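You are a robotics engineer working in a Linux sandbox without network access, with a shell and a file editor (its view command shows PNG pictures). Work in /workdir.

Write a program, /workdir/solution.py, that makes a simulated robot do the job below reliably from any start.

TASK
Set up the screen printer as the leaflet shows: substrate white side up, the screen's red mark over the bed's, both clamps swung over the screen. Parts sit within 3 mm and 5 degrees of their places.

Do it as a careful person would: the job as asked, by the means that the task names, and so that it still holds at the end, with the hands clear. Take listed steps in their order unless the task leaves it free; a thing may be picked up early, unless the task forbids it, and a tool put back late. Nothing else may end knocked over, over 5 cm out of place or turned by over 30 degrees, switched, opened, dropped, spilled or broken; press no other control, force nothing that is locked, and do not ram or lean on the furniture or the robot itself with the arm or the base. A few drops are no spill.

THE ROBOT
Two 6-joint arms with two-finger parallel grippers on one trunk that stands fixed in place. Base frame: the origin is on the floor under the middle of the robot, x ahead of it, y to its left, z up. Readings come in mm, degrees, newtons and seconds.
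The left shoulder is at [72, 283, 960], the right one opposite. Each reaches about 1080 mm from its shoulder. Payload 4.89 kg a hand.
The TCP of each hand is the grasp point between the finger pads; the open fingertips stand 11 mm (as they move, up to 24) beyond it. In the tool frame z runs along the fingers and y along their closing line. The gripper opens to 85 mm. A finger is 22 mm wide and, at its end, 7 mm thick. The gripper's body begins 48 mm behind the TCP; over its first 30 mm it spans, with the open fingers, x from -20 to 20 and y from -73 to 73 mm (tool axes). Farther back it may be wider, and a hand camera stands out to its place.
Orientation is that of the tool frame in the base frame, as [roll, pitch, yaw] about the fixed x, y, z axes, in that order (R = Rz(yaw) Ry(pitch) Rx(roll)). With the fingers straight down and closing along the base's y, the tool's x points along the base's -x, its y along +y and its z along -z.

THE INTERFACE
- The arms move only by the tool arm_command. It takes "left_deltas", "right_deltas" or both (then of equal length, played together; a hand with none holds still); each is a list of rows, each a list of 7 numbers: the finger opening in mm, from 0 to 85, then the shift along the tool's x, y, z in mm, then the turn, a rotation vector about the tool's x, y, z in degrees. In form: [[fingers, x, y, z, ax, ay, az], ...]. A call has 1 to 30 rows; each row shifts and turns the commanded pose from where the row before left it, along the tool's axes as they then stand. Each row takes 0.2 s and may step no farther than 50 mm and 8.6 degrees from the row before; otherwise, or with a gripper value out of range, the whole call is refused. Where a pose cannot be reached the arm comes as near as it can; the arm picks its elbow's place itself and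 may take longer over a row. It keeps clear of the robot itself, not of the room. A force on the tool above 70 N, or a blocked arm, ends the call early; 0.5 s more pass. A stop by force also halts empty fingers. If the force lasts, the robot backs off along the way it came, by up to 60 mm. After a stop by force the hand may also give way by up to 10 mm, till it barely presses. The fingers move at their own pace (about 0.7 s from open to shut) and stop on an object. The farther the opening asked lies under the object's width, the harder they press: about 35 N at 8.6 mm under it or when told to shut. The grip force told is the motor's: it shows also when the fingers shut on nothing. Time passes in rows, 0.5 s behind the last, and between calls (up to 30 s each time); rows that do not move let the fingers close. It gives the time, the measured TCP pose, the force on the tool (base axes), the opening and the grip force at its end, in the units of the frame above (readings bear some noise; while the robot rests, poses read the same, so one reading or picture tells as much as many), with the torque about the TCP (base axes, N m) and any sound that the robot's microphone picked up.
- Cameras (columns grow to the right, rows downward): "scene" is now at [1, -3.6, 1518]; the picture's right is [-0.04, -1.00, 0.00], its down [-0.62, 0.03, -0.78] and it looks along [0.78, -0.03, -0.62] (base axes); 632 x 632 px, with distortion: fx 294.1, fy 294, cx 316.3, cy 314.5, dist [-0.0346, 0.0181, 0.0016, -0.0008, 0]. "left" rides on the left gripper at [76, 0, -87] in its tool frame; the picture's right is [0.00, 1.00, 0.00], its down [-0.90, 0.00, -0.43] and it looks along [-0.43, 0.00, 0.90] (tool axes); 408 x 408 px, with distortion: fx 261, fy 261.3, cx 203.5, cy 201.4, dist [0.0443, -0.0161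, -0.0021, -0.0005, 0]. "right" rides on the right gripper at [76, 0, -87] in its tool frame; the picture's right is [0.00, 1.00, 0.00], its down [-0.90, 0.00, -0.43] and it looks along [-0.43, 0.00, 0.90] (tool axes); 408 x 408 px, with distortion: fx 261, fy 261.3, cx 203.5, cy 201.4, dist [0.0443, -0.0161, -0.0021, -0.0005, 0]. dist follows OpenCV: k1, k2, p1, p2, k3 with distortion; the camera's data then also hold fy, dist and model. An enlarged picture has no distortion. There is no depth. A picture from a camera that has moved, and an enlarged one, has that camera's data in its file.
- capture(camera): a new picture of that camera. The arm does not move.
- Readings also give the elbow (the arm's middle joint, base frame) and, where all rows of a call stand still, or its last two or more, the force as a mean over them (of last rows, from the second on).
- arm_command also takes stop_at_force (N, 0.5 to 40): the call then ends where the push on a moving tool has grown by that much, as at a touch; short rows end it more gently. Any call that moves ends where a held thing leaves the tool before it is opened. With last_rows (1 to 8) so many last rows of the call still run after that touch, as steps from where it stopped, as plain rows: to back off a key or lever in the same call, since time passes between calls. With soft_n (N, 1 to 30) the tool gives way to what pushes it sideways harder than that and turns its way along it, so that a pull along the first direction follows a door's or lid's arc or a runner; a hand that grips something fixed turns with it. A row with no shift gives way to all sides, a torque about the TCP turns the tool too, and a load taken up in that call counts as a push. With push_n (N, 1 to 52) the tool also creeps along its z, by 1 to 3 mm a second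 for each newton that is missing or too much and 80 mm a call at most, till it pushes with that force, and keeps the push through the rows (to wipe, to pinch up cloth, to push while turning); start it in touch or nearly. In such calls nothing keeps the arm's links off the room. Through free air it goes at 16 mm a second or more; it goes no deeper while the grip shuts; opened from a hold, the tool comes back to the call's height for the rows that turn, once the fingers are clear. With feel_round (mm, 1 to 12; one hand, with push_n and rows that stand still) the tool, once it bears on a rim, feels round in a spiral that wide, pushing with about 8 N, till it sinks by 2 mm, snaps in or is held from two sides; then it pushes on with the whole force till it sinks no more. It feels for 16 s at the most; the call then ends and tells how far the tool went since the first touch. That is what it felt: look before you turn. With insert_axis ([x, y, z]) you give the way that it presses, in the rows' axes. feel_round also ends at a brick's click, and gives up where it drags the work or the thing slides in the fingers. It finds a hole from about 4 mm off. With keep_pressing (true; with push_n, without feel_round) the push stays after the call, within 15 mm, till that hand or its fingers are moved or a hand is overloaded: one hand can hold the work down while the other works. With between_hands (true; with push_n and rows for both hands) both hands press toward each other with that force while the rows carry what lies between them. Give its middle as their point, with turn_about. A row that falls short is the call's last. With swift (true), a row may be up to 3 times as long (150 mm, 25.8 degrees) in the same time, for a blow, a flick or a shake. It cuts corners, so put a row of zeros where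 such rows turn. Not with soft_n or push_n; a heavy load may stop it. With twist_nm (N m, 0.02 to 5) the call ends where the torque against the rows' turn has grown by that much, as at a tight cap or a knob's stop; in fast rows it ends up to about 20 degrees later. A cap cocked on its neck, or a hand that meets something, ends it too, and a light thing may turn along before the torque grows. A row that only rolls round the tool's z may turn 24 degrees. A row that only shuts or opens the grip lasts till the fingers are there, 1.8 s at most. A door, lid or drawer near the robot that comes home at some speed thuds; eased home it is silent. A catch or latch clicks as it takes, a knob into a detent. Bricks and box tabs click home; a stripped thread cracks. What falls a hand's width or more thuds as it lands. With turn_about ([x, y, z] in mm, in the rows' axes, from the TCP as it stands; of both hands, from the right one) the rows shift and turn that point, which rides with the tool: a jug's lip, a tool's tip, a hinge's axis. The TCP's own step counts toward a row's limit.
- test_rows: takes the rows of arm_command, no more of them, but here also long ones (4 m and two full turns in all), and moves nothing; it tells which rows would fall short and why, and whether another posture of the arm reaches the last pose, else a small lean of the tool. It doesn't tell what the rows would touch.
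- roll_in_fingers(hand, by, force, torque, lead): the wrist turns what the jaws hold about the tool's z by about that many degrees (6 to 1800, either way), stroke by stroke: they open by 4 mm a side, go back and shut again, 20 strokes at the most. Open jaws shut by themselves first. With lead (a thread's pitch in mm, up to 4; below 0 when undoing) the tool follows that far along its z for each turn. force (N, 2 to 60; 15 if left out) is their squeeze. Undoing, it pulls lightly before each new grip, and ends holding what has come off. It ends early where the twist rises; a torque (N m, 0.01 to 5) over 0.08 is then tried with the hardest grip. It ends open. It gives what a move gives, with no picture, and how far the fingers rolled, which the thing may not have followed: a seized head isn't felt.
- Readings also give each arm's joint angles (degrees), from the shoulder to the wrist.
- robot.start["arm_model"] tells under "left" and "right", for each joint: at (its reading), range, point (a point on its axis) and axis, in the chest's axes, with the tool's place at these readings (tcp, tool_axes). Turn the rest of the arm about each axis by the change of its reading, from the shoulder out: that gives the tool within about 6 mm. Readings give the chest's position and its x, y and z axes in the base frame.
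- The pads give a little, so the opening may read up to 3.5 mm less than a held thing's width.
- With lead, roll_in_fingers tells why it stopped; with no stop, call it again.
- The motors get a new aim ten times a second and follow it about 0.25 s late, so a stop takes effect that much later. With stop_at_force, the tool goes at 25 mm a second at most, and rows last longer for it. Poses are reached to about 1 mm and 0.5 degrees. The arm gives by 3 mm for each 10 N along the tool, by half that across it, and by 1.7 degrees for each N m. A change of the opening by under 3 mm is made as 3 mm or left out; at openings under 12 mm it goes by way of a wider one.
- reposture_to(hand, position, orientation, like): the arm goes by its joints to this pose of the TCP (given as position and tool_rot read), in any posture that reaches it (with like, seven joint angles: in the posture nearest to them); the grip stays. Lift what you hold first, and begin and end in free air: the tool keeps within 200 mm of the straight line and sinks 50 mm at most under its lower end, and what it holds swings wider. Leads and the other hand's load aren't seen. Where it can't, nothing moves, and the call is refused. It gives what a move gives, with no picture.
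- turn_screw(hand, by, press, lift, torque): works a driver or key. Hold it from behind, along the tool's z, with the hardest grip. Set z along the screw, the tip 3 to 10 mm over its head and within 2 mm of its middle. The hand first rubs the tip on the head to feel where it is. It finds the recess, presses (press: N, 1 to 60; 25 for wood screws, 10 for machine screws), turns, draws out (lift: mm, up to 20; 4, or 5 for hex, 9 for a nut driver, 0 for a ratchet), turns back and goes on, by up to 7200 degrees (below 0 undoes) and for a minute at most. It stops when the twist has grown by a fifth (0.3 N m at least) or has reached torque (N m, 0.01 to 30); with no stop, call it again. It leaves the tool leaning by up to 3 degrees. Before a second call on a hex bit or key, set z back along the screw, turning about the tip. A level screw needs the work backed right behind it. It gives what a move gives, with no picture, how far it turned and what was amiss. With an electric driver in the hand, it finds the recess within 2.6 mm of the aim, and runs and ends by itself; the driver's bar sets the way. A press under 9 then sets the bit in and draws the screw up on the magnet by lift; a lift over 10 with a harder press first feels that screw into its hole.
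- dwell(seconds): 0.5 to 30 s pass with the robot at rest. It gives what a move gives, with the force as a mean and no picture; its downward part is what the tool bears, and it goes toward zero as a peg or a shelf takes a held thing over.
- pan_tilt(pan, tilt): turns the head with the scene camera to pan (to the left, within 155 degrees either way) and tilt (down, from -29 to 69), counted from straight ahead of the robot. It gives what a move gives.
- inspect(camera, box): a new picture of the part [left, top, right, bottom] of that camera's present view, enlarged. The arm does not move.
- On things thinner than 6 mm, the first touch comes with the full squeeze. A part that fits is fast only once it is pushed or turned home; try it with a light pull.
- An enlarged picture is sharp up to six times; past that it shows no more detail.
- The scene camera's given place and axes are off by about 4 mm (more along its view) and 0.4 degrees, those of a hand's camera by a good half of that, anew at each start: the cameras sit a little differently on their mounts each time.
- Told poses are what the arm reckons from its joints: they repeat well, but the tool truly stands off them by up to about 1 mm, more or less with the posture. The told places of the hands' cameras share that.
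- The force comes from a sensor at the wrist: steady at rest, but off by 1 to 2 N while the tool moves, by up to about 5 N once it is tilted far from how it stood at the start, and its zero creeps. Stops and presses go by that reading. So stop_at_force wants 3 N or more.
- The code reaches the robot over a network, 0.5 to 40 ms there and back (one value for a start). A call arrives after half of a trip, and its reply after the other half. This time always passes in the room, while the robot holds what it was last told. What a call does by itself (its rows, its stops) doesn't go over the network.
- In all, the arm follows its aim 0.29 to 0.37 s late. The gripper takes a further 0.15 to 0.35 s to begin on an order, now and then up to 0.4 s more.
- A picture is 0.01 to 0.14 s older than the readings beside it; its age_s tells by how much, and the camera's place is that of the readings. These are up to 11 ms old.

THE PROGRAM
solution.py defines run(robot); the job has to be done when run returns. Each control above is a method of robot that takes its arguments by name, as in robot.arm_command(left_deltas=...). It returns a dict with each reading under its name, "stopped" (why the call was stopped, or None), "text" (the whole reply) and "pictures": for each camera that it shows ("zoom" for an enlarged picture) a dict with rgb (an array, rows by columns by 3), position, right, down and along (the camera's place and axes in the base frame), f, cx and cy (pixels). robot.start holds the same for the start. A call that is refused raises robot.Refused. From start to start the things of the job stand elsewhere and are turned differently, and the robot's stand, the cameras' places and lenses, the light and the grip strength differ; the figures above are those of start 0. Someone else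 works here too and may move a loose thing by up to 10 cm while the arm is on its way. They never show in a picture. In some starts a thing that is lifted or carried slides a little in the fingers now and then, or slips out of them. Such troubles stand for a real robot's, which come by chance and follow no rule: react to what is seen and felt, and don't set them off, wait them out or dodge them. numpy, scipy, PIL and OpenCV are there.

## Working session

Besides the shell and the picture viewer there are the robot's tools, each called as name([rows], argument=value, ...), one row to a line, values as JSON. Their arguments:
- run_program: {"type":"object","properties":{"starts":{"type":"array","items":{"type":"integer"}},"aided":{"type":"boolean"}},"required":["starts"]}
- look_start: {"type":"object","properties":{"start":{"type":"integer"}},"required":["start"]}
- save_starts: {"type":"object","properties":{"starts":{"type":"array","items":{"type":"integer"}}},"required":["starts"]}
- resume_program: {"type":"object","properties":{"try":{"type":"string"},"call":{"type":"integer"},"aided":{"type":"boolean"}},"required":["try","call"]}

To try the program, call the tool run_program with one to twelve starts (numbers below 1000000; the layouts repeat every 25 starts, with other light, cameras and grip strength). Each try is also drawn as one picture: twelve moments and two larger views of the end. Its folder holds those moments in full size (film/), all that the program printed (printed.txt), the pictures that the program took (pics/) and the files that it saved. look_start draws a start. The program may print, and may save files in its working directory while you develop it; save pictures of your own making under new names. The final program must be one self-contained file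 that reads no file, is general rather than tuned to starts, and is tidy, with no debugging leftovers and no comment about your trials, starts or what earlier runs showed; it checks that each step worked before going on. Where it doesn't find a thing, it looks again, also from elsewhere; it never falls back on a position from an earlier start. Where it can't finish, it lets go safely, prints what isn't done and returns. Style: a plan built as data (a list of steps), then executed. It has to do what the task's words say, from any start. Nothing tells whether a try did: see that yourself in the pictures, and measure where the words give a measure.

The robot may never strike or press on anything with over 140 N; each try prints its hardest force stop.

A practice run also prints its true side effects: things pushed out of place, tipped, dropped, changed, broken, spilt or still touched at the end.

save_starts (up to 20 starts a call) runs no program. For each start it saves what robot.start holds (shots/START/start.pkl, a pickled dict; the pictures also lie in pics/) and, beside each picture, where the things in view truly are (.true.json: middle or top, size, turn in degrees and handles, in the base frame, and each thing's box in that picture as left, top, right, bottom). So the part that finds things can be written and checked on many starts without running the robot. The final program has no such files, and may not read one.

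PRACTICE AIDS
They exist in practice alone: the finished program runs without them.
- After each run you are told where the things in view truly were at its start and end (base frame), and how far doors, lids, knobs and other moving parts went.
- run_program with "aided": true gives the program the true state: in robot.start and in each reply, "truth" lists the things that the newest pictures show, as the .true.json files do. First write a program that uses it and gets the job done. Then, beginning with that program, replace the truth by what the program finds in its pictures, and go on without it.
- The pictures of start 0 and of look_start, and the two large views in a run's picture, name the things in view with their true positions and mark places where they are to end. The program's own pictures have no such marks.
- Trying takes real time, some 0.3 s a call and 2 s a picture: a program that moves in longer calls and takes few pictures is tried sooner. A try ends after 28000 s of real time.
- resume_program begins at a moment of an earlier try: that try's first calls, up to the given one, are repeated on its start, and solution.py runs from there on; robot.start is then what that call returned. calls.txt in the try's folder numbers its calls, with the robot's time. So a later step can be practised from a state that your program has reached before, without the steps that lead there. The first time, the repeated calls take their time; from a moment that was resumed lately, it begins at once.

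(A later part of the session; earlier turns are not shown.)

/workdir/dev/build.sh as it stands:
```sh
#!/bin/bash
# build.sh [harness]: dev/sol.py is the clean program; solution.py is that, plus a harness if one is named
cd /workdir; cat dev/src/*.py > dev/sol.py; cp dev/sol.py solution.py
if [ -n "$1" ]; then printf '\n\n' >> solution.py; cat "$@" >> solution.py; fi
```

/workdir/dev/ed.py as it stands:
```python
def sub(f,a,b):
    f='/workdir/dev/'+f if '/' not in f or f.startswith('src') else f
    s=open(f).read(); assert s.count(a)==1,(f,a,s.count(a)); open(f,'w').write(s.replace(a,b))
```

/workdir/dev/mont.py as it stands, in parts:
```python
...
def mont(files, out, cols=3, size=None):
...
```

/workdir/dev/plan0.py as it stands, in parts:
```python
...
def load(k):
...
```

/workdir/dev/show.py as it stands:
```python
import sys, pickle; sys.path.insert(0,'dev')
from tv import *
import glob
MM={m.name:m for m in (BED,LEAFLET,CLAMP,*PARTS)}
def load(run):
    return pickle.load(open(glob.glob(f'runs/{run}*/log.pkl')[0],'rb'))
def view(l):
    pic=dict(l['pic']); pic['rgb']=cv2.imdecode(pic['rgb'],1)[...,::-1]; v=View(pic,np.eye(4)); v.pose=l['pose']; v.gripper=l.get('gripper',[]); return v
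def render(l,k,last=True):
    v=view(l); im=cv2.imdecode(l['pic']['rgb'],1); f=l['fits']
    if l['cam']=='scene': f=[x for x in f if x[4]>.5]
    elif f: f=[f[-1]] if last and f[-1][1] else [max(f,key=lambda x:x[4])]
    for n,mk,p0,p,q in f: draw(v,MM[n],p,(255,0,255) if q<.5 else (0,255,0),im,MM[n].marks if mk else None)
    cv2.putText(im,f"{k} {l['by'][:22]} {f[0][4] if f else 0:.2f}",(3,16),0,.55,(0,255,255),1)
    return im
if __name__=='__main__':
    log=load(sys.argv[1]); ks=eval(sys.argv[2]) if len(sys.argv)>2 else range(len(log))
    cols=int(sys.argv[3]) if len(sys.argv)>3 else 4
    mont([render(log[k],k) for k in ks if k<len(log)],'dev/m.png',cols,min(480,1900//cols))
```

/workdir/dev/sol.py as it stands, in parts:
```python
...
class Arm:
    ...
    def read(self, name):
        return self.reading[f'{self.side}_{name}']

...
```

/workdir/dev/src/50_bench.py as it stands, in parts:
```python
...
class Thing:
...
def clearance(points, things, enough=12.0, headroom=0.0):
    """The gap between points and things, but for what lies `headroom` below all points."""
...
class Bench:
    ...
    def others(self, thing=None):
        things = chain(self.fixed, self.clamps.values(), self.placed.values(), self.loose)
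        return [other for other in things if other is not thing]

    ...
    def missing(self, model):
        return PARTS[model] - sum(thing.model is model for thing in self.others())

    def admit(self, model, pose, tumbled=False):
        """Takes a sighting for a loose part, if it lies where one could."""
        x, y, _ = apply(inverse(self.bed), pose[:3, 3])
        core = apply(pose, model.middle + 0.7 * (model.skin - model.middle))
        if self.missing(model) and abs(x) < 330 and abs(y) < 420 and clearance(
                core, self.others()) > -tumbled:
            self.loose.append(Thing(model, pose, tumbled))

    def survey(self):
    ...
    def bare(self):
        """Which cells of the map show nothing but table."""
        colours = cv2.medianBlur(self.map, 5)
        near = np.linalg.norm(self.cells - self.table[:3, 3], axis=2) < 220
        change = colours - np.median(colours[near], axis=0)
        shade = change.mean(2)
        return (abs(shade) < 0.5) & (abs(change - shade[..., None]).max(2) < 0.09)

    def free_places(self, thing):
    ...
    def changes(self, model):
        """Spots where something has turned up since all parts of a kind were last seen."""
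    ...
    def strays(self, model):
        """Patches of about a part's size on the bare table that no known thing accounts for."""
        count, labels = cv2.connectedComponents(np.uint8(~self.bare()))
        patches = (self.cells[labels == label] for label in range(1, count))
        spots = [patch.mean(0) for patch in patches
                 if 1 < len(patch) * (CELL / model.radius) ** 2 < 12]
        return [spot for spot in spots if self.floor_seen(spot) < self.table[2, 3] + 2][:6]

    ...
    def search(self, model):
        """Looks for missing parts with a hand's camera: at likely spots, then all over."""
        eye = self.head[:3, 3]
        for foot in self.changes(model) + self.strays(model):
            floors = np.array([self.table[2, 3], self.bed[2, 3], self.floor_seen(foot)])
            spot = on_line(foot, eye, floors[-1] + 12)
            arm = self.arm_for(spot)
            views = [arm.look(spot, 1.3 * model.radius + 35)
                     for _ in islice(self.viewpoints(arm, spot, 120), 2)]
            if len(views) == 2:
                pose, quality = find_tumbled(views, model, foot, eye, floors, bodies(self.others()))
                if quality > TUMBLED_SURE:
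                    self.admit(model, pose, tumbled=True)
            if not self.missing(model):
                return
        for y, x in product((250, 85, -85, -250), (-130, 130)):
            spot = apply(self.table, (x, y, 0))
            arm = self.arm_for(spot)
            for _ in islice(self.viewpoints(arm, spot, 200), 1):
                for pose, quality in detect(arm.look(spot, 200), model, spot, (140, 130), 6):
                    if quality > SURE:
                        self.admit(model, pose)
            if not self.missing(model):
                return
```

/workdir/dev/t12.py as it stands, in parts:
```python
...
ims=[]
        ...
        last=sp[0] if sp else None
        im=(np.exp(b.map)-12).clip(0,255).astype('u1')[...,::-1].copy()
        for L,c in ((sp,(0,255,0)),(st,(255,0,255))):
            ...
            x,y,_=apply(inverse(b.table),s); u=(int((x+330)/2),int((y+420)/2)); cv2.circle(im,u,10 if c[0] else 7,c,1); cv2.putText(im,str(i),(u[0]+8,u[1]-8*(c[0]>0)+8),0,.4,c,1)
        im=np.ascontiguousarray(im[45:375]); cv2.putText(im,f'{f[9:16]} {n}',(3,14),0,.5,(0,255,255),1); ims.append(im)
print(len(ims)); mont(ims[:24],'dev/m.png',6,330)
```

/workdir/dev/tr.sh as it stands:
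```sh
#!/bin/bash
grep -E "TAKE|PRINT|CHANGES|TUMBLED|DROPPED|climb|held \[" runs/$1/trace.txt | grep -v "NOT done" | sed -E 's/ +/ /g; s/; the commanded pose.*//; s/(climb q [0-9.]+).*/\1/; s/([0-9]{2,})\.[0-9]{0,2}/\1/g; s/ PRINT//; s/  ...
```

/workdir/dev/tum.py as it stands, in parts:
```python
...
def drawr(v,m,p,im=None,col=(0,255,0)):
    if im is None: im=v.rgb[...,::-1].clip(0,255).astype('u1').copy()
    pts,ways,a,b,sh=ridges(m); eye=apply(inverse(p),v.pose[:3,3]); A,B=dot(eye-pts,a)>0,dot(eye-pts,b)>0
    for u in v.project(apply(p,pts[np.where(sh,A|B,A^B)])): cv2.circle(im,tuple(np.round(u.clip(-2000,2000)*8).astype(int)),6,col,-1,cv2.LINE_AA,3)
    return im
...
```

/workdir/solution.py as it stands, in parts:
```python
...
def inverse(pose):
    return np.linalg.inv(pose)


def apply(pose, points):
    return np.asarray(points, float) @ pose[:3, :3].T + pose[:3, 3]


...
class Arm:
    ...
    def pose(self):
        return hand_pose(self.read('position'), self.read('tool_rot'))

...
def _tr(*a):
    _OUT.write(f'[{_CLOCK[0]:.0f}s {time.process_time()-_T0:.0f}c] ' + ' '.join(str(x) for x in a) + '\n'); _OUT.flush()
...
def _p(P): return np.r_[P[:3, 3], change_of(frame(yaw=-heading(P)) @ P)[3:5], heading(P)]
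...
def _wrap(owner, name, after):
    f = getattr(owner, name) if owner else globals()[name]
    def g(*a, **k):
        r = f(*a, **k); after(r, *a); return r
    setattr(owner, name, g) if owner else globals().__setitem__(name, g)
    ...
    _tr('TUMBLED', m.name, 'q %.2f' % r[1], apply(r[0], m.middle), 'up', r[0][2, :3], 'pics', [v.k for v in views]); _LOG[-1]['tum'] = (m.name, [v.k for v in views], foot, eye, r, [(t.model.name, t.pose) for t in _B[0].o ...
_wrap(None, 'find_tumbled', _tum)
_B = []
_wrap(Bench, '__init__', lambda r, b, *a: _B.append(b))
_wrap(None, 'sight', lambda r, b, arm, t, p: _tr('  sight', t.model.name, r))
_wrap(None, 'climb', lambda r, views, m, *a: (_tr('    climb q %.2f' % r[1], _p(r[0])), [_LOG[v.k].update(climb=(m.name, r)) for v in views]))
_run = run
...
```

View /workdir/dev/m2.png

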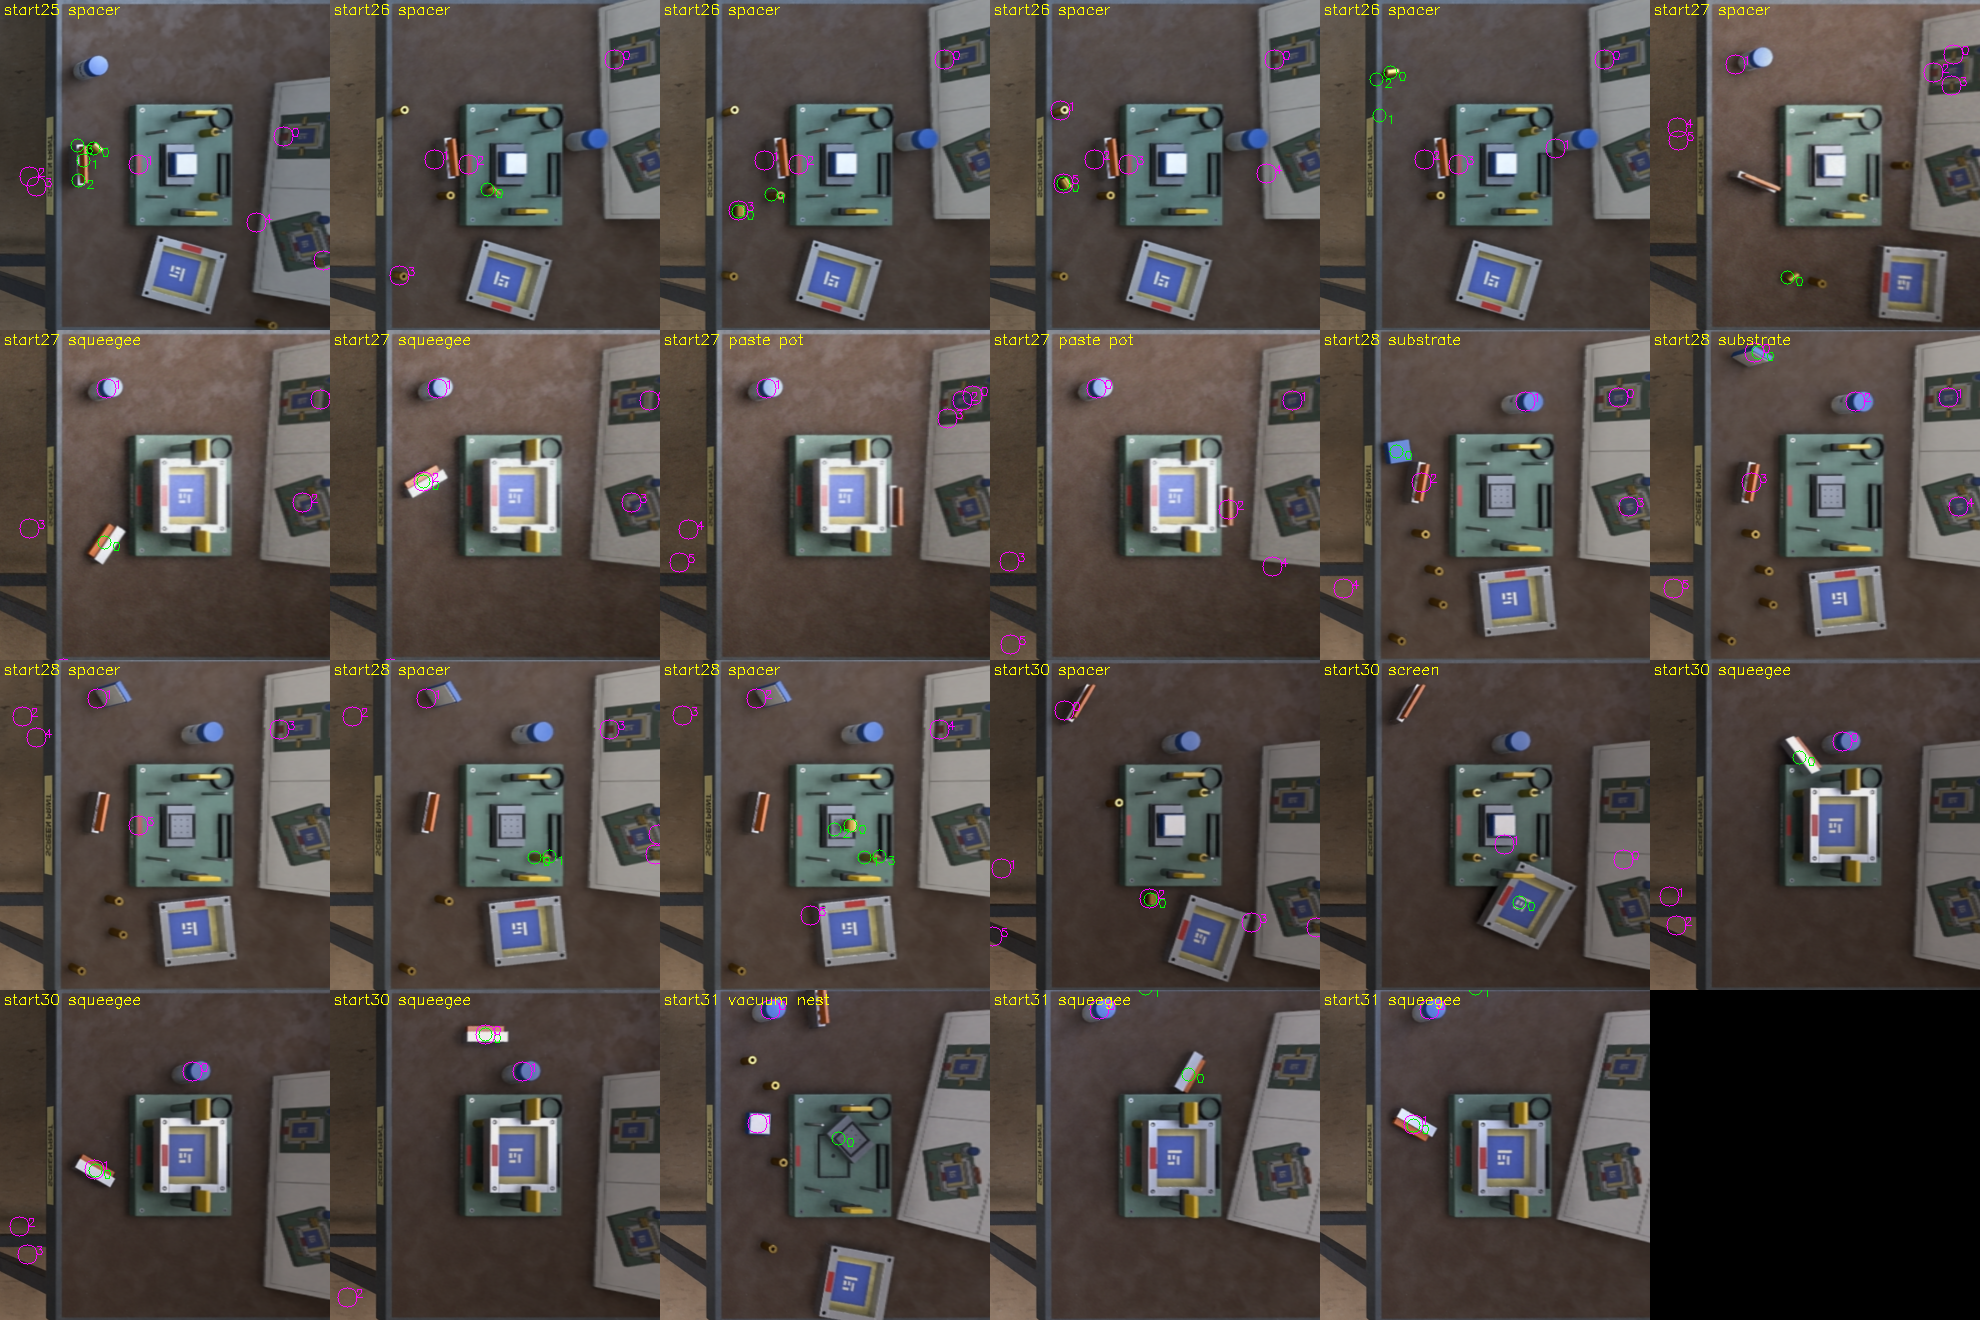

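```bash
cd /workdir/dev && cat > e5.py <<'E'
from ed import sub
sub('src/50_bench.py','''        """Which cells of the map show nothing but table."""
        colours = cv2.medianBlur(self.map, 5)
        near = np.linalg.norm(self.cells - self.table[:3, 3], axis=2) < 220
        change = colours - np.median(colours[near], axis=0)
        shade = change.mean(2)
        return (abs(shade) < 0.5) & (abs(change - shade[..., None]).max(2) < 0.09)
''','''        """Which cells of the map show the table round the bed, and nothing on it."""
        colours = cv2.medianBlur(self.map, 5)
        off = np.linalg.norm(self.cells - self.table[:3, 3], axis=2)
        change = colours - np.median(colours[off < 220], axis=0)
        shade = change.mean(2)
        alike = (abs(shade) < 0.5) & (abs(change - shade[..., None]).max(2) < 0.09)
        alike = cv2.morphologyEx(np.uint8(alike), cv2.MORPH_OPEN, np.ones((5, 5), np.uint8))
        labels = cv2.connectedComponents(alike)[1]
        return (labels > 0) & np.isin(labels, labels[off < 170])
''')
s=open('t12.py').read()
s=s.replace("im=(np.exp(b.map)-12).clip(0,255).astype('u1')[...,::-1].copy()","im=(np.exp(b.map)-12).clip(0,255).astype('u1')[...,::-1].copy(); im[b.bare()]=im[b.bare()]//2+np.uint8([0,0,100])").replace("im[45:375]","im").replace("mont(ims[:24],'dev/m.png',6,330)","ims=[ims[i] for i in np.linspace(0,len(ims)-1,12).astype(int)]; cv2.imwrite('dev/m.png',np.vstack([np.hstack(ims[:6]),np.hstack(ims[6:])]))")
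open('t12.py','w').write(s)
E
python3 e5.py && rm e5.py && ./build.sh dev/h.py dev/drop.py && cd .. && python3 dev/t12.py '01[456]*'
```

```text
31
```

View /workdir/dev/m.png

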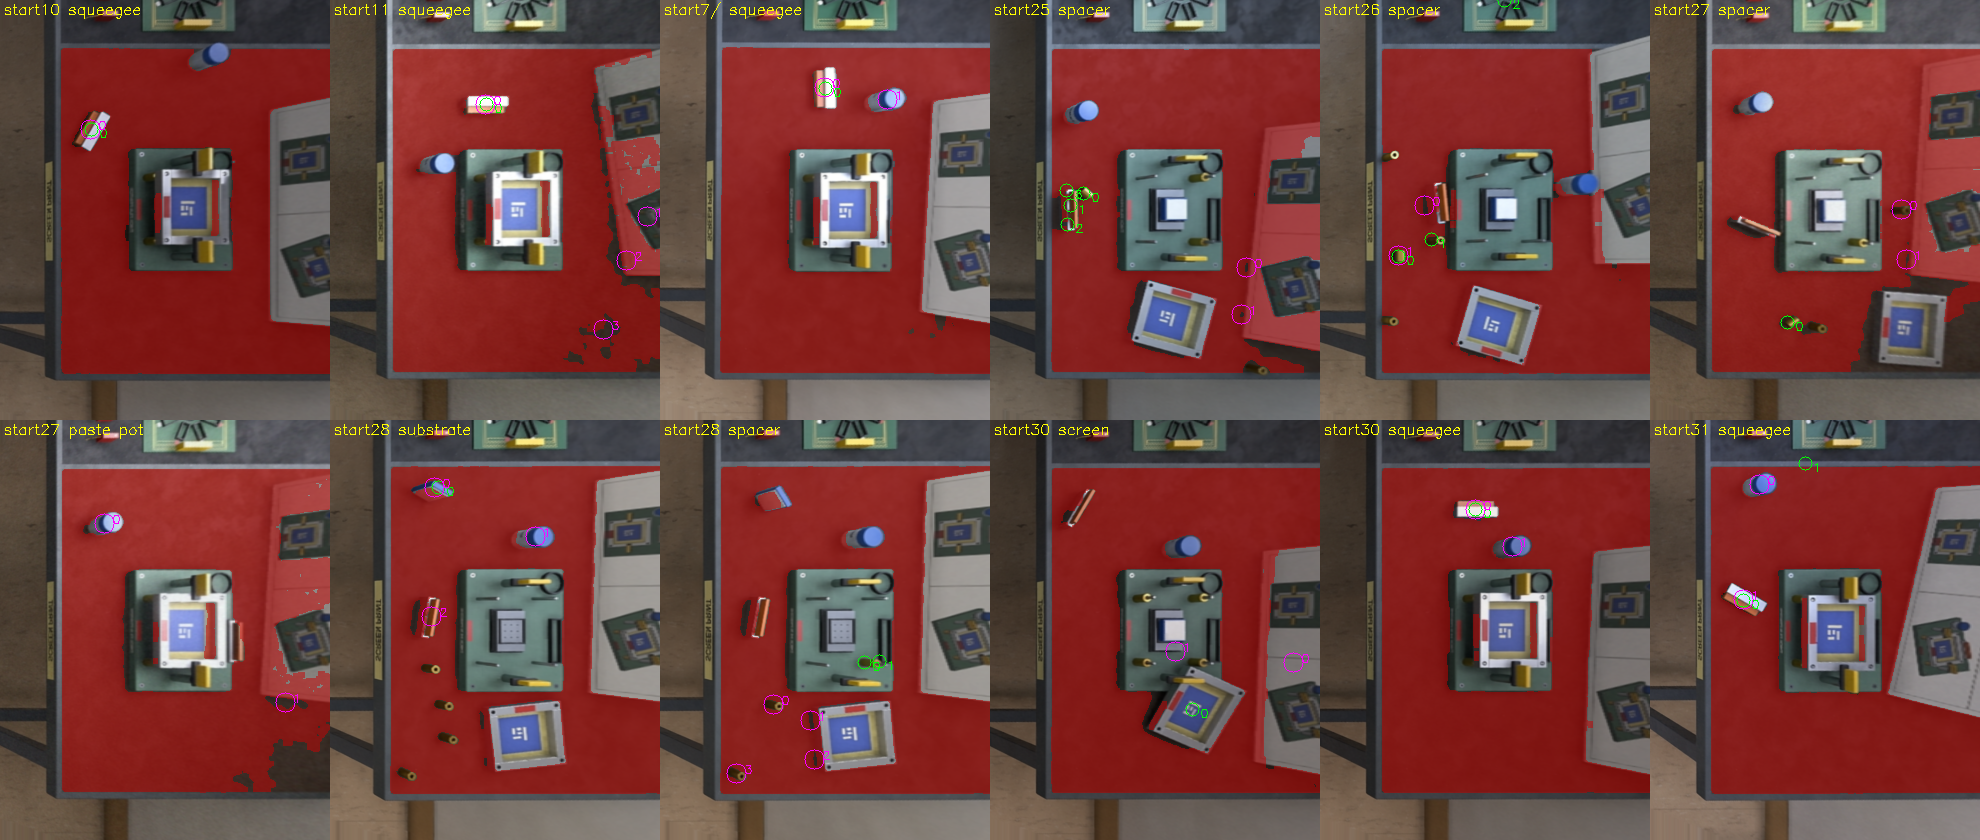

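```bash
cd /workdir/dev && cat > e5.py <<'E'
from ed import sub
sub('src/50_bench.py','''        x, y, _ = apply(inverse(self.bed), pose[:3, 3])
        core = apply(pose, model.middle + 0.7 * (model.skin - model.middle))
        if self.missing(model) and abs(x) < 330 and abs(y) < 420 and clearance(
                core, self.others()) > -tumbled:
            self.loose.append(Thing(model, pose, tumbled))
''','''        thing = Thing(model, pose, tumbled)
        core = apply(pose, model.middle + 0.7 * (model.skin - model.middle))
        if self.missing(model) and self.at_station(thing.middle) and clearance(
                core, self.others()) > -tumbled:
            self.loose.append(thing)
''')
sub('src/50_bench.py','''    def admit(self''','''    def at_station(self, point):
        x, y, _ = apply(inverse(self.bed), point)
        return -250 < x < 330 and abs(y) < 350

    def admit(self''')
sub('src/50_bench.py',"for foot in self.changes(model) + self.strays(model):","for foot in filter(self.at_station, self.changes(model) + self.strays(model)):")
sub('h.py',"_wrap(None, 'find_tumbled', _tum)","_wrap(None, 'find_tumbled', _tum)\n_wrap(Bench, 'strays', lambda r, b, m: _tr('STRAYS', np.array(r)))\n_wrap(None, 'plan_room', lambda r, b, p: _tr('PRINT making room:', r.thing.model.name))")
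sub('h.py',"lambda r, views, m, *a: (_tr('    climb q %.2f' % r[1], _p(r[0])), ","lambda r, views, m, *a: (len(views) == 1 and _tr('    climb q %.2f' % r[1], _p(r[0])), ")
E
python3 e5.py && rm e5.py && ./build.sh dev/h.py dev/drop.py && cd .. && python3 -c "import ast;ast.parse(open('solution.py').read())"
```

```text
(no output)
```

run_program(starts=[25,26,28,29,32,33])

```text
start 25: the program ran to its end; ended at 780 s after 387 calls; force stops 0; side effects: none; picture: runs/017_start25/film.png
truly, at the start (base frame, mm): vacuum nest middle [725.0, -325.0, 746.0], turned -125.0 degrees; blank substrate middle [733.0, -184.0, 745.0], turned -20.0 degrees; spacer middle [1022.0, 264.0, 751.0], turned -161.0 degrees; spacer middle [701.0, -29.0, 751.0], turned -52.0 degrees; spacer middle [691.0, 84.0, 751.0], turned 61.0 degrees; spacer middle [645.0, 147.0, 751.0], turned -52.0 degrees; printing screen middle [857.0, 166.0, 747.0], turned 15.0 degrees; squeegee middle [650.0, -50.0, 756.0], turned -90.0 degrees; paste pot middle [667.0, -240.0, 758.0], turned -86.0 degrees; right swing clamp middle [826.0, -142.0, 803.0], turned to 0.0 degrees (shut 0.0, open 90.0); red probe middle [699.0, -434.0, 749.0], turned 0.0 degrees; red probe middle [699.0, -476.0, 749.0], turned 0.0 degrees; left swing clamp middle [826.0, 42.0, 803.0], turned to 0.0 degrees (shut 0.0, open 90.0); red probe middle [699.0, -518.0, 749.0], turned 0.0 degrees
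truly, at the end (base frame, mm): spacer middle [781.0, -112.0, 767.0], turned 146.0 degrees; spacer middle [889.0, -112.0, 767.0], turned 47.0 degrees; spacer middle [889.0, 12.0, 767.0], turned -67.0 degrees; printing screen middle [836.0, -50.0, 785.0], turned -90.0 degrees; squeegee middle [929.0, -31.0, 772.0], turned -91.0 degrees; paste pot middle [922.0, -142.0, 774.0], turned -80.0 degrees
truly, parts that move: right swing clamp turns from 0 (shut) to 90 (open) degrees: 0 at the start, 0 to 90 on the way, 90 at the end; left swing clamp turns from 0 (shut) to 90 (open) degrees: 0 at the start, 0 to 89.9 on the way, 89.9 at the end
nest in the bed's frame: (test drop)
spacer on pin 3: (test drop)
spacer on pin 3: the spacer is not where it was
spacer on pin 4: (test drop)
screen on the pins: (test drop)
paste pot in its ring: (test drop)
sim 780s cpu 132s pics 120

start 26: the program ran to its end; ended at 1116 s after 494 calls; force stops 0; side effects: none; picture: runs/017_start26/film.png
truly, at the start (base frame, mm): vacuum nest middle [779.0, -368.0, 746.0], turned -132.0 degrees; blank substrate middle [969.0, -360.0, 745.0], turned -58.0 degrees; spacer middle [633.0, 119.0, 751.0], turned 40.0 degrees; spacer middle [677.0, -81.0, 751.0], turned -2.0 degrees; spacer middle [634.0, -206.0, 751.0], turned 163.0 degrees; spacer middle [723.0, -40.0, 751.0], turned 119.0 degrees; printing screen middle [846.0, 127.0, 747.0], turned -164.0 degrees; squeegee middle [724.0, -112.0, 756.0], turned -96.0 degrees; paste pot middle [991.0, -148.0, 758.0], turned 125.0 degrees; red probe middle [699.0, -484.0, 749.0], turned 0.0 degrees; red probe middle [699.0, -526.0, 749.0], turned 0.0 degrees; red probe middle [699.0, -568.0, 749.0], turned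 0.0 degrees; red probe middle [699.0, -610.0, 749.0], turned 0.0 degrees; thumb nut middle [710.0, -672.0, 747.0], turned -90.0 degrees; right swing clamp middle [826.0, -192.0, 803.0], turned to 0.0 degrees (shut 0.0, open 90.0); probe board middle [880.0, -531.0, 751.0], turned 0.0 degrees
truly, at the end (base frame, mm): spacer middle [889.0, -38.0, 767.0], turned 5.0 degrees; spacer middle [889.0, -162.0, 767.0], turned 170.0 degrees; spacer middle [781.0, -162.0, 767.0], turned 150.0 degrees; printing screen middle [835.0, -100.0, 785.0], turned -90.0 degrees; squeegee middle [929.0, -80.0, 772.0], turned -90.0 degrees; paste pot middle [1008.0, -214.0, 758.0], turned -9.0 degrees
truly, parts that move: right swing clamp turns from 0 (shut) to 90 (open) degrees: 0 at the start, 0 to 89.3 on the way, 89.3 at the end; left swing clamp turns from 0 (shut) to 90 (open) degrees: 0 at the start, 0 to 89.8 on the way, 89.8 at the end
substrate in the nest: (test drop)
spacer on pin 1: (test drop)
spacer on pin 3: (test drop)
paste pot in its ring: (test drop)
paste pot in its ring: the paste pot is not where it was
paste pot in its ring: the paste pot is not where it was
paste pot in its ring: the paste pot is not where it was
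paste pot in its ring: the paste pot is not where it was
paste pot in its ring: the paste pot is not where it was
paste pot in its ring: the paste pot is not where it was
paste pot in its ring: the paste pot is not where it was
paste pot in its ring: the paste pot is not where it was
paste pot in its ring: the paste pot is not where it was
paste pot in its ring: the paste pot is not where it was
paste pot in its ring: the paste pot is not where it was
NOT done: paste pot in its ring
NOT done: left clamp over the screen, checked again
NOT done: right clamp over the screen, checked again
NOT done: squeegee in its slot, checked again
NOT done: paste pot in its ring, checked again
sim 1116s cpu 247s pics 165

start 28: the program ran to its end; ended at 641 s after 260 calls; force stops 0; side effects: none; picture: runs/017_start28/film.png
truly, at the start (base frame, mm): vacuum nest middle [777.0, -210.0, 746.0], turned 115.0 degrees; blank substrate middle [753.0, -117.0, 745.0], turned -136.0 degrees; spacer middle [771.0, 196.0, 751.0], turned -124.0 degrees; spacer middle [745.0, 124.0, 751.0], turned -110.0 degrees; spacer middle [699.0, 331.0, 751.0], turned 48.0 degrees; spacer middle [779.0, 260.0, 751.0], turned 19.0 degrees; printing screen middle [932.0, 256.0, 747.0], turned -6.0 degrees; squeegee middle [732.0, 24.0, 756.0], turned -80.0 degrees; paste pot middle [933.0, -129.0, 758.0], turned -20.0 degrees; red probe middle [749.0, -334.0, 749.0], turned 0.0 degrees
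truly, at the end (base frame, mm): vacuum nest middle [885.0, 50.0, 762.0], turned 90.0 degrees; blank substrate middle [1016.0, -213.0, 745.0], turned 34.0 degrees; spacer middle [771.0, 196.0, 751.0], turned -124.0 degrees; spacer middle [745.0, 124.0, 751.0], turned -110.0 degrees; spacer middle [699.0, 331.0, 751.0], turned 48.0 degrees; spacer middle [779.0, 260.0, 751.0], turned 19.0 degrees; printing screen middle [932.0, 256.0, 747.0], turned -6.0 degrees; squeegee middle [732.0, 24.0, 756.0], turned -80.0 degrees; paste pot middle [933.0, -129.0, 758.0], turned -20.0 degrees
truly, parts that move: left swing clamp turns from 0 (shut) to 90 (open) degrees: 0 at the start, 0 to 0 on the way, 0 at the end; right swing clamp turns from 0 (shut) to 90 (open) degrees: 0 at the start, 0 to 0 on the way, 0 at the end
substrate in the nest: (test drop)
substrate in the nest: stopped in row 23 (right hand): the held thing left the tool; the commanded pose is now the measured one
substrate in the nest: the substrate is not where it was
substrate in the nest: the substrate is not where it was
substrate in the nest: the substrate is not where it was
substrate in the nest: the substrate is not where it was
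substrate in the nest: the substrate is not where it was
substrate in the nest: the substrate is not where it was
NOT done: substrate in the nest
NOT done: spacer on pin 1
NOT done: spacer on pin 2
NOT done: spacer on pin 3
NOT done: spacer on pin 4
NOT done: substrate in the nest, checked again
NOT done: spacer on pin 1, checked again
NOT done: spacer on pin 2, checked again
NOT done: spacer on pin 3, checked again
NOT done: spacer on pin 4, checked again
NOT done: screen on the pins
NOT done: left clamp over the screen
NOT done: right clamp over the screen
NOT done: squeegee in its slot
NOT done: paste pot in its ring
NOT done: left clamp over the screen, checked again
NOT done: right clamp over the screen, checked again
NOT done: squeegee in its slot, checked again
NOT done: paste pot in its ring, checked again
sim 641s cpu 131s pics 88

start 29: the program ran to its end; ended at 1089 s after 504 calls; force stops 0; side effects: none; picture: runs/017_start29/film.png
truly, at the start (base frame, mm): vacuum nest middle [1005.0, -36.0, 746.0], turned -85.0 degrees; blank substrate middle [703.0, -65.0, 745.0], turned -166.0 degrees; spacer middle [763.0, 162.0, 751.0], turned -176.0 degrees; spacer middle [739.0, 52.0, 751.0], turned 144.0 degrees; spacer middle [735.0, 272.0, 751.0], turned 22.0 degrees; spacer middle [702.0, 227.0, 751.0], turned 128.0 degrees; printing screen middle [876.0, 233.0, 747.0], turned -174.0 degrees; squeegee middle [753.0, -278.0, 756.0], turned -25.0 degrees; paste pot middle [824.0, -180.0, 758.0], turned -93.0 degrees; right swing clamp middle [826.0, -92.0, 803.0], turned to 0.0 degrees (shut 0.0, open 90.0); left swing clamp middle [826.0, 92.0, 803.0], turned to 0.0 degrees (shut 0.0, open 90.0)
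truly, at the end (base frame, mm): spacer middle [889.0, -62.0, 767.0], turned -175.0 degrees; spacer middle [781.0, -62.0, 767.0], turned 151.0 degrees; spacer middle [889.0, 62.0, 767.0], turned 8.0 degrees; spacer middle [781.0, 62.0, 767.0], turned 143.0 degrees; printing screen middle [835.0, 0.0, 785.0], turned -90.0 degrees; squeegee middle [929.0, 19.0, 772.0], turned -90.0 degrees; paste pot middle [923.0, -92.0, 774.0], turned -141.0 degrees
truly, parts that move: right swing clamp turns from 0 (shut) to 90 (open) degrees: 0 at the start, 0 to 90 on the way, 90 at the end; left swing clamp turns from 0 (shut) to 90 (open) degrees: 0 at the start, 0 to 89.5 on the way, 89.5 at the end
nest in the bed's frame: (test drop)
substrate in the nest: (test drop)
spacer on pin 2: (test drop)
spacer on pin 3: (test drop)
spacer on pin 4: (test drop)
screen on the pins: (test drop)
squeegee in its slot: (test drop)
squeegee in its slot: the fingers met something at the squeegee
paste pot in its ring: (test drop)
sim 1089s cpu 216s pics 156

start 32: the program ran to its end; ended at 886 s after 436 calls; force stops 0; side effects: none; picture: runs/017_start32/film.png
truly, at the start (base frame, mm): vacuum nest middle [732.0, -183.0, 746.0], turned 97.0 degrees; blank substrate middle [654.0, -92.0, 745.0], turned 159.0 degrees; spacer middle [587.0, 170.0, 751.0], turned 72.0 degrees; spacer middle [648.0, 309.0, 751.0], turned 140.0 degrees; spacer middle [864.0, 283.0, 751.0], turned -103.0 degrees; spacer middle [925.0, -23.0, 751.0], turned 16.0 degrees; printing screen middle [756.0, 232.0, 747.0], turned 96.0 degrees; squeegee middle [647.0, 67.0, 756.0], turned 33.0 degrees; paste pot middle [878.0, -214.0, 758.0], turned -5.0 degrees; red probe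 middle [649.0, -384.0, 749.0], turned 0.0 degrees; red probe middle [649.0, -426.0, 749.0], turned 0.0 degrees; red probe middle [649.0, -468.0, 749.0], turned 0.0 degrees; right swing clamp middle [776.0, -92.0, 803.0], turned to 0.0 degrees (shut 0.0, open 90.0); red probe middle [649.0, -510.0, 749.0], turned 0.0 degrees; probe board middle [830.0, -431.0, 751.0], turned 0.0 degrees; left swing clamp middle [776.0, 92.0, 803.0], turned to 0.0 degrees (shut 0.0, open 90.0)
truly, at the end (base frame, mm): spacer middle [839.0, -62.0, 767.0], turned 43.0 degrees; spacer middle [839.0, 62.0, 767.0], turned 128.0 degrees; spacer middle [731.0, 62.0, 767.0], turned 94.0 degrees; spacer middle [731.0, -63.0, 767.0], turned 77.0 degrees; printing screen middle [785.0, -1.0, 785.0], turned -90.0 degrees; squeegee middle [879.0, 20.0, 772.0], turned 90.0 degrees; paste pot middle [873.0, -93.0, 774.0], turned -5.0 degrees; red probe middle [649.0, -510.0, 749.0], turned 0.0 degrees; red probe middle [649.0, -468.0, 749.0], turned 0.0 degrees; thumb nut middle [660.0, -572.0, 747.0], turned -90.0 degrees; red probe middle [649.0, -426.0, 749.0], turned 0.0 degrees; red probe middle [649.0, -384.0, 749.0], turned 0.0 degrees; needle guard middle [660.0, -660.0, 753.0], turned -90.0 degrees
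truly, parts that move: right swing clamp turns from 0 (shut) to 90 (open) degrees: 0 at the start, 0 to 89.8 on the way, 89.8 at the end; left swing clamp turns from 0 (shut) to 90 (open) degrees: 0 at the start, 0 to 90 on the way, 90 at the end
spacer on pin 1: (test drop)
spacer on pin 3: (test drop)
spacer on pin 4: (test drop)
screen on the pins: (test drop)
sim 886s cpu 144s pics 134

start 33: the program ran to its end; ended at 1120 s after 531 calls; force stops 0; side effects: none; picture: runs/017_start33/film.png
truly, at the start (base frame, mm): vacuum nest middle [693.0, -133.0, 746.0], turned 48.0 degrees; blank substrate middle [911.0, -150.0, 745.0], turned -95.0 degrees; spacer middle [685.0, 98.0, 751.0], turned 97.0 degrees; spacer middle [637.0, 229.0, 751.0], turned 50.0 degrees; spacer middle [658.0, -14.0, 751.0], turned 55.0 degrees; printing screen middle [758.0, 267.0, 747.0], turned 68.0 degrees; squeegee middle [630.0, 63.0, 756.0], turned -119.0 degrees; paste pot middle [761.0, -231.0, 758.0], turned 24.0 degrees; left swing clamp middle [776.0, 142.0, 803.0], turned to 0.0 degrees (shut 0.0, open 90.0); red probe middle [649.0, -334.0, 749.0], turned 0.0 degrees; red probe middle [649.0, -376.0, 749.0], turned 0.0 degrees; right swing clamp middle [776.0, -42.0, 803.0], turned to 0.0 degrees (shut 0.0, open 90.0); red probe middle [649.0, -418.0, 749.0], turned 0.0 degrees; red probe middle [649.0, -460.0, 749.0], turned 0.0 degrees; thumb nut middle [660.0, -522.0, 747.0], turned -90.0 degrees; probe board middle [830.0, -381.0, 751.0], turned 0.0 degrees
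truly, at the end (base frame, mm): spacer middle [839.0, -13.0, 767.0], turned 113.0 degrees; spacer middle [731.0, 112.0, 767.0], turned 64.0 degrees; spacer middle [839.0, 111.0, 767.0], turned 70.0 degrees; printing screen middle [785.0, 50.0, 785.0], turned -90.0 degrees; squeegee middle [879.0, 70.0, 772.0], turned -90.0 degrees; paste pot middle [873.0, -42.0, 774.0], turned -15.0 degrees; thumb nut middle [660.0, -522.0, 747.0], turned -90.0 degrees; red probe middle [649.0, -460.0, 749.0], turned 0.0 degrees; red probe middle [649.0, -418.0, 749.0], turned 0.0 degrees; needle guard middle [660.0, -610.0, 753.0], turned -90.0 degrees; red probe middle [649.0, -376.0, 749.0], turned 0.0 degrees
truly, parts that move: left swing clamp turns from 0 (shut) to 90 (open) degrees: 0 at the start, 0 to 89.9 on the way, 89.9 at the end; right swing clamp turns from 0 (shut) to 90 (open) degrees: 0 at the start, 0 to 89.7 on the way, 89.7 at the end
nest in the bed's frame: (test drop)
spacer on pin 2: the spacer is not where it was
spacer on pin 4: stopped in row 7 (left hand): the held thing left the tool; the commanded pose is now the measured one
squeegee in its slot: (test drop)
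paste pot in its ring: (test drop)
sim 1120s cpu 177s pics 168
```

```bash
cd /workdir && dev/tr.sh 017_start26 | tail -28 | head -14; echo; dev/tr.sh 017_start28 | head -40; grep -n -A14 "paste pot.*DROPPED\|TAKE paste" runs/017_start26/trace.txt | sed -n 18,50p | cut -c1-200
```

```text
[795s 143c] TAKE squeegee right w 80 85 cost 18 from [ 723 -112 763 0 -15 -5.54] to [928 -80 779 -0.02 -14 0.25]
[819s 146c] held [ 0.11 -0.16 -0.65 0.03 0.59 -0.34]
[832s 146c] done: squeegee in its slot
[837s 147c] TAKE paste pot right w 38 52 cost 8.8 from [ 985 -148 785 0 -28 15 ] to [ 918 -192 801 -0.02 -27 0.25]
[858s 148c] DROPPED at [ 918 -192 840 0.17 -27 0.39]
[858s 148c] paste pot in its ring: (test drop)
[866s 149c] TAKE paste pot right w 38 52 cost 5.7 from [ 971 -207 784 0 -22 15 ] to [ 919 -192 801 -0.02 -21 0.25]
[871s 149c] paste pot in its ring: the paste pot is not where it was
[878s 150c] TAKE paste pot right w 38 52 cost 8.8 from [ 972 -208 784 0 22 -150 ] to [ 920 -188 801 0.1 21 135]
[886s 150c] paste pot in its ring: the paste pot is not where it was
[895s 152c] TAKE paste pot right w 38 52 cost 9.5 from [ 972 -203 784 0 -22 -30 ] to [ 919 -192 801 -0.02 -21 0.25]
[901s 152c] paste pot in its ring: the paste pot is not where it was
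[908s 154c] TAKE paste pot right w 38 52 cost 9.6 from [ 971 -205 784 0 22 165 ] to [ 920 -188 801 0.1 21 135]
[916s 154c] paste pot in its ring: the paste pot is not where it was

[80s 16c] done: printer found
[86s 41c] TAKE vacuum nest left w 54 68 cost 10 from [ 776 -210 766 0 28 115] to [885 52 781 0.12 27 90]
[138s 43c] held [ 0.46 0.16 -0.45 -0.35 0.01 -0.15]
[149s 44c] done: nest in the bed's frame
[154s 44c] TAKE substrate left w 42 56 cost 4.1 from [ 752 -117 767 0 -15 -46] to [883 50 793 0.01 -14 0.11]
[176s 45c] DROPPED at [839 -4.1 863 -0.19 -14 -14]
[176s 45c] substrate in the nest: (test drop)
[196s 50c] CHANGES substrate [[729 -50 739 ]]
[209s 56c] TUMBLED substrate q 0.95 [723 -49 745] up [ 0.01 0.01 -1. ] pics [24, 25]
[209s 57c] TAKE substrate right w 42 56 cost 0.6 TUMBLED from [721 -52 767 -0.5 -27 45] to [ 747 -239 764 0 62 -60 ]
[219s 57c] climb q 0.97
[224s 57c] climb q 0.93
[268s 63c] CHANGES substrate [[ 770 -238 739 ]]
[280s 70c] TUMBLED substrate q 0.80 [ 736 -220 760 ] up [ 1. 0 0.] pics [33, 34]
[280s 71c] TAKE substrate right w 42 56 cost 0.3 TUMBLED from [ 747 -240 773 0 62 -61] to [ 933 -219 766 0 -28 0 ]
[295s 71c] climb q 0.80
[299s 71c] climb q 0.80
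[341s 76c] CHANGES substrate [[ 954 -223 739 ]]
[354s 83c] TUMBLED substrate q 0.96 [ 945 -218 746] up [ 0.02 0 -1. ] pics [42, 43]
[354s 83c] TAKE substrate right w 42 56 cost 0.3 TUMBLED from [ 942 -218 768 -0.28 -27 0.18] to [ 747 -239 764 0 62 -60 ]
[365s 83c] climb q 0.96
[370s 84c] climb q 0.93
[413s 90c] CHANGES substrate [[ 770 -238 739 ]]
[425s 97c] TUMBLED substrate q 0.79 [ 734 -220 760 ] up [ 1. 0 0.] pics [51, 52]
[425s 97c] TAKE substrate right w 42 56 cost 1.5 TUMBLED from [ 743 -236 777 0 -28 118] to [ 745 -175 761 0 62 -60 ]
[434s 97c] climb q 0.72
[438s 97c] climb q 0.68
[486s 103c] CHANGES substrate [[ 744 -166 739 ]]
[498s 110c] TUMBLED substrate q 0.90 [ 737 -160 744 ] up [-0. 0 -1.] pics [60, 61]
[498s 110c] TAKE substrate right w 42 56 cost 0.4 TUMBLED from [ 743 -170 761 0 62 -59] to [ 988 -219 770 0 -28 0 ]
[513s 111c] climb q 0.96
[518s 111c] climb q 0.95
[531s 111c] substrate in the nest: stopped in row 23 (right hand): the held thing left the tool
[539s 116c] TAKE substrate right w 42 56 cost 9.6 from [1016 -218 767 0 -33 33] to [881 49 794 -0.04 -32 0.37]
[549s 117c] substrate in the nest: the substrate is not where it was
[556s 117c] TAKE substrate right w 42 56 cost 12 from [1016 -218 767 0 33 -146] to [ 881 49 794 0.04 32 -179]
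[563s 118c] substrate in the nest: the substrate is not where it was
[573s 120c] TAKE substrate right w 42 56 cost 21 from [1005 -225 766 0 -43 33] to [868 49 793 -0.04 -42 0.37]
[580s 121c] substrate in the nest: the substrate is not where it was
[587s 123c] TAKE substrate right w 42 56 cost 23 from [1005 -225 766 0 43 -146] to [ 868 49 793 0.04 42 -179]
612-[871s 149c]    cmd 408 r 18  [968.7, -205.4, 887.1] [-179.9, 21.8, -164.7] F [0.4, -0.4, 0.1] op 52.0 0.0  
613-[871s 149c]   pic 124 call 409 right zoom<look
614-[871s 149c]     fit paste pot q 0.31 [ 986.14 -214.91  739.82    0.01    0.01   -0.  ] moved [ 0.28 -0.28 -0.01  0.01  0.01  0.  ]
615-[871s 149c]   sight paste pot False
616-[871s 149c] PRINT paste pot in its ring: the paste pot is not where it was
617-[873s 149c]    cmd 410 r 2  [968.7, -205.6, 887.1] [-179.9, 21.8, -164.7] F [0.5, -0.6, -0.1] op 60.0 0.0  
618-[874s 149c]    cmd 411 r 2  [968.7, -205.3, 890.4] [-179.9, 21.8, -164.7] F [-0.2, -1.0, -0.3] op 60.0 0.0  
619-[878s 149c]    cmd 412 r 18  [399.9, -520.1, 1080.9] [179.8, -0.1, -180.0] F [0.2, 0.4, 0.0] op 60.0 0.1  
620-[878s 149c]   pic 125 call 413 scene zoom<head_view
621-[878s 149c]   pic 126 call 414 scene zoom<head_view
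622-[878s 149c]   pic 127 call 415 scene zoom<head_view
623-[878s 149c] SURVEY [('te pot', 976, -206, 740, 0)]
624:[878s 150c] TAKE paste pot right w 38 52 cost 8.8  from [ 972.1  -208.62  784.96    0.     22.   -150.  ] to [ 920.42 -188.92  801.09    0.1    21.92  135.25]
625-[886s 150c]    cmd 416 r 26  [973.0, -209.3, 889.4] [-180.0, -22.0, 30.0] F [0.2, -0.6, 0.2] op 52.0 0.1  
626-[886s 150c]   pic 128 call 417 right zoom<look
627-[886s 150c]     fit paste pot q 0.21 [ 975.81 -202.74  739.81    0.     -0.01    0.  ] moved [-0.02 -0.01 -0.03  0.   -0.01  0.  ]
628-[886s 150c]   sight paste pot False
629-[886s 150c] PRINT paste pot in its ring: the paste pot is not where it was
630-[887s 150c]    cmd 418 r 2  [973.1, -209.3, 889.3] [-180.0, -22.0, 30.0] F [0.4, -0.5, 0.1] op 60.0 0.2  
631-[888s 150c]    cmd 419 r 2  [972.9, -209.4, 890.2] [-180.0, -22.0, 30.0] F [0.3, -0.6, 0.2] op 60.0 0.1  
632-[895s 150c]    cmd 420 r 29  [399.6, -519.0, 1081.5] [-179.6, 0.0, -179.9] F [0.4, -0.3, 0.0] op 60.0 0.0  
633-[895s 150c]   pic 129 call 421 scene zoom<head_view
634-[895s 150c]   pic 130 call 422 scene zoom<head_view
635-[895s 151c]   pic 131 call 423 scene zoom<head_view
636-[895s 151c] SURVEY [('te pot', 976, -206, 740, 0)]
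637:[895s 152c] TAKE paste pot right w 38 52 cost 9.5  from [ 972.1  -203.97  784.96   -0.    -22.    -30.  ] to [ 919.07 -192.22  801.09   -0.02  -21.87    0.25]
638-[901s 152c]    cmd 424 r 19  [972.5, -204.6, 890.7] [179.9, 21.8, 149.8] F [-1.0, -0.7, -0.9] op 52.0 0.0  
639-[901s 152c]   pic 132 call 425 right zoom<look
640-[901s 152c]     fit paste pot q 0.35 [ 993.74 -209.35  739.86   -0.01    0.      0.  ] moved [ 0.2  -0.07  0.02 -0.01  0.    0.  ]
641-[901s 152c]   sight paste pot False
642-[901s 152c] PRINT paste pot in its ring: the paste pot is not where it was
643-[902s 152c]    cmd 426 r 2  [972.6, -204.7, 891.0] [179.9, 21.9, 149.8] F [-0.7, -0.3, -0.7] op 60.0 0.1  
644-[903s 152c]    cmd 427 r 2  [972.6, -204.7, 891.0] [179.9, 21.9, 149.8] F [-0.6, -0.3, -0.8] op 60.0 0.0  
```

```bash
cd /workdir && cat > dev/pics.py <<'E'
from tum import *
ims=[]
for a in sys.argv[1:]:
    run,ks=a.split(':'); log=load(run)
    for k in eval(f'[{ks}]'):
        l=log[k]; im=render(l,k) if 'climb' not in l or l['fits'] else drawr(view(l),MM[l['climb'][0]],l['climb'][1][0])
        if 'climb' in l: cv2.putText(im,f"{k} climb {l['climb'][1][1]:.2f}",(3,36),0,.55,(0,255,255),1)
        ims.append(im)
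n=min(5,len(ims)); mont(ims,'dev/m.png',n,min(480,1900//n))
E
grep -n "pic\|TAKE\|SURVEY" runs/017_start28/trace.txt | sed -n 75,100p | cut -c1-150; python3 dev/pics.py 017_start26:122,124,128 017_start28:33,34,35,36,51,52,53,54,65,66,67,68
```

```text
264:[473s 102c] SURVEY [('te pot', 934, -131, 739, 0), ('spacer', 743, 124, 739, 0), ('spacer', 769, 196, 739, 0), ('screen', 931, 257, 739, 84), ('ue
266:[482s 102c]   pic 58 call 190 left zoom<look
270:[486s 103c]   pic 59 call 192 left zoom<look
277:[494s 103c]   pic 60 call 195 right zoom<look
279:[498s 103c]   pic 61 call 197 right zoom<look
280:[498s 110c] TUMBLED substrate q 0.90 [ 737.81 -160.88  744.2 ] up [-0.  0. -1.] pics [60, 61]
281:[498s 110c] TAKE substrate right w 42 56 cost 0.4 TUMBLED from [ 743.13 -170.06  761.84   -0.     62.    -59.94] to [ 988.74 -219.44  770.81    0.
284:[513s 110c]   pic 62 call 200 right zoom<look
288:[518s 111c]   pic 63 call 202 right zoom<look
301:[539s 111c]   pic 64 call 212 scene zoom<head_view
302:[539s 111c]   pic 65 call 213 scene zoom<head_view
303:[539s 116c]   pic 66 call 214 scene zoom<head_view
304:[539s 116c] SURVEY [('te pot', 934, -131, 739, 0), ('spacer', 743, 124, 739, 0), ('spacer', 769, 196, 739, 0), ('screen', 931, 257, 739, 84), ('ue
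305:[539s 116c] TAKE substrate right w 42 56 cost 9.6  from [1016.2  -218.42  767.81   -0.    -33.     33.93] to [881.07  49.75 794.2   -0.04 -32.9   
307:[549s 116c]   pic 67 call 216 right zoom<look
314:[556s 117c]   pic 68 call 220 scene zoom<head_view
315:[556s 117c]   pic 69 call 221 scene zoom<head_view
316:[556s 117c]   pic 70 call 222 scene zoom<head_view
317:[556s 117c] SURVEY [('te pot', 934, -131, 739, 0), ('spacer', 743, 124, 739, 0), ('spacer', 769, 196, 739, 0), ('screen', 931, 257, 739, 84), ('ue
318:[556s 117c] TAKE substrate right w 42 56 cost 12.1  from [1016.2  -218.42  767.81    0.     33.   -146.07] to [ 881.07   49.75  794.2     0.04   3
320:[563s 117c]   pic 71 call 224 right zoom<look
327:[573s 118c]   pic 72 call 228 scene zoom<head_view
328:[573s 118c]   pic 73 call 229 scene zoom<head_view
329:[573s 118c]   pic 74 call 230 scene zoom<head_view
330:[573s 118c] SURVEY [('te pot', 934, -131, 739, 0), ('spacer', 743, 124, 739, 0), ('spacer', 769, 196, 739, 0), ('screen', 931, 257, 739, 84), ('ue
331:[573s 120c] TAKE substrate right w 42 56 cost 21.0  from [1005.67 -225.5   766.94   -0.    -43.     33.93] to [868.38  49.67 793.35  -0.04 -42.9  
```

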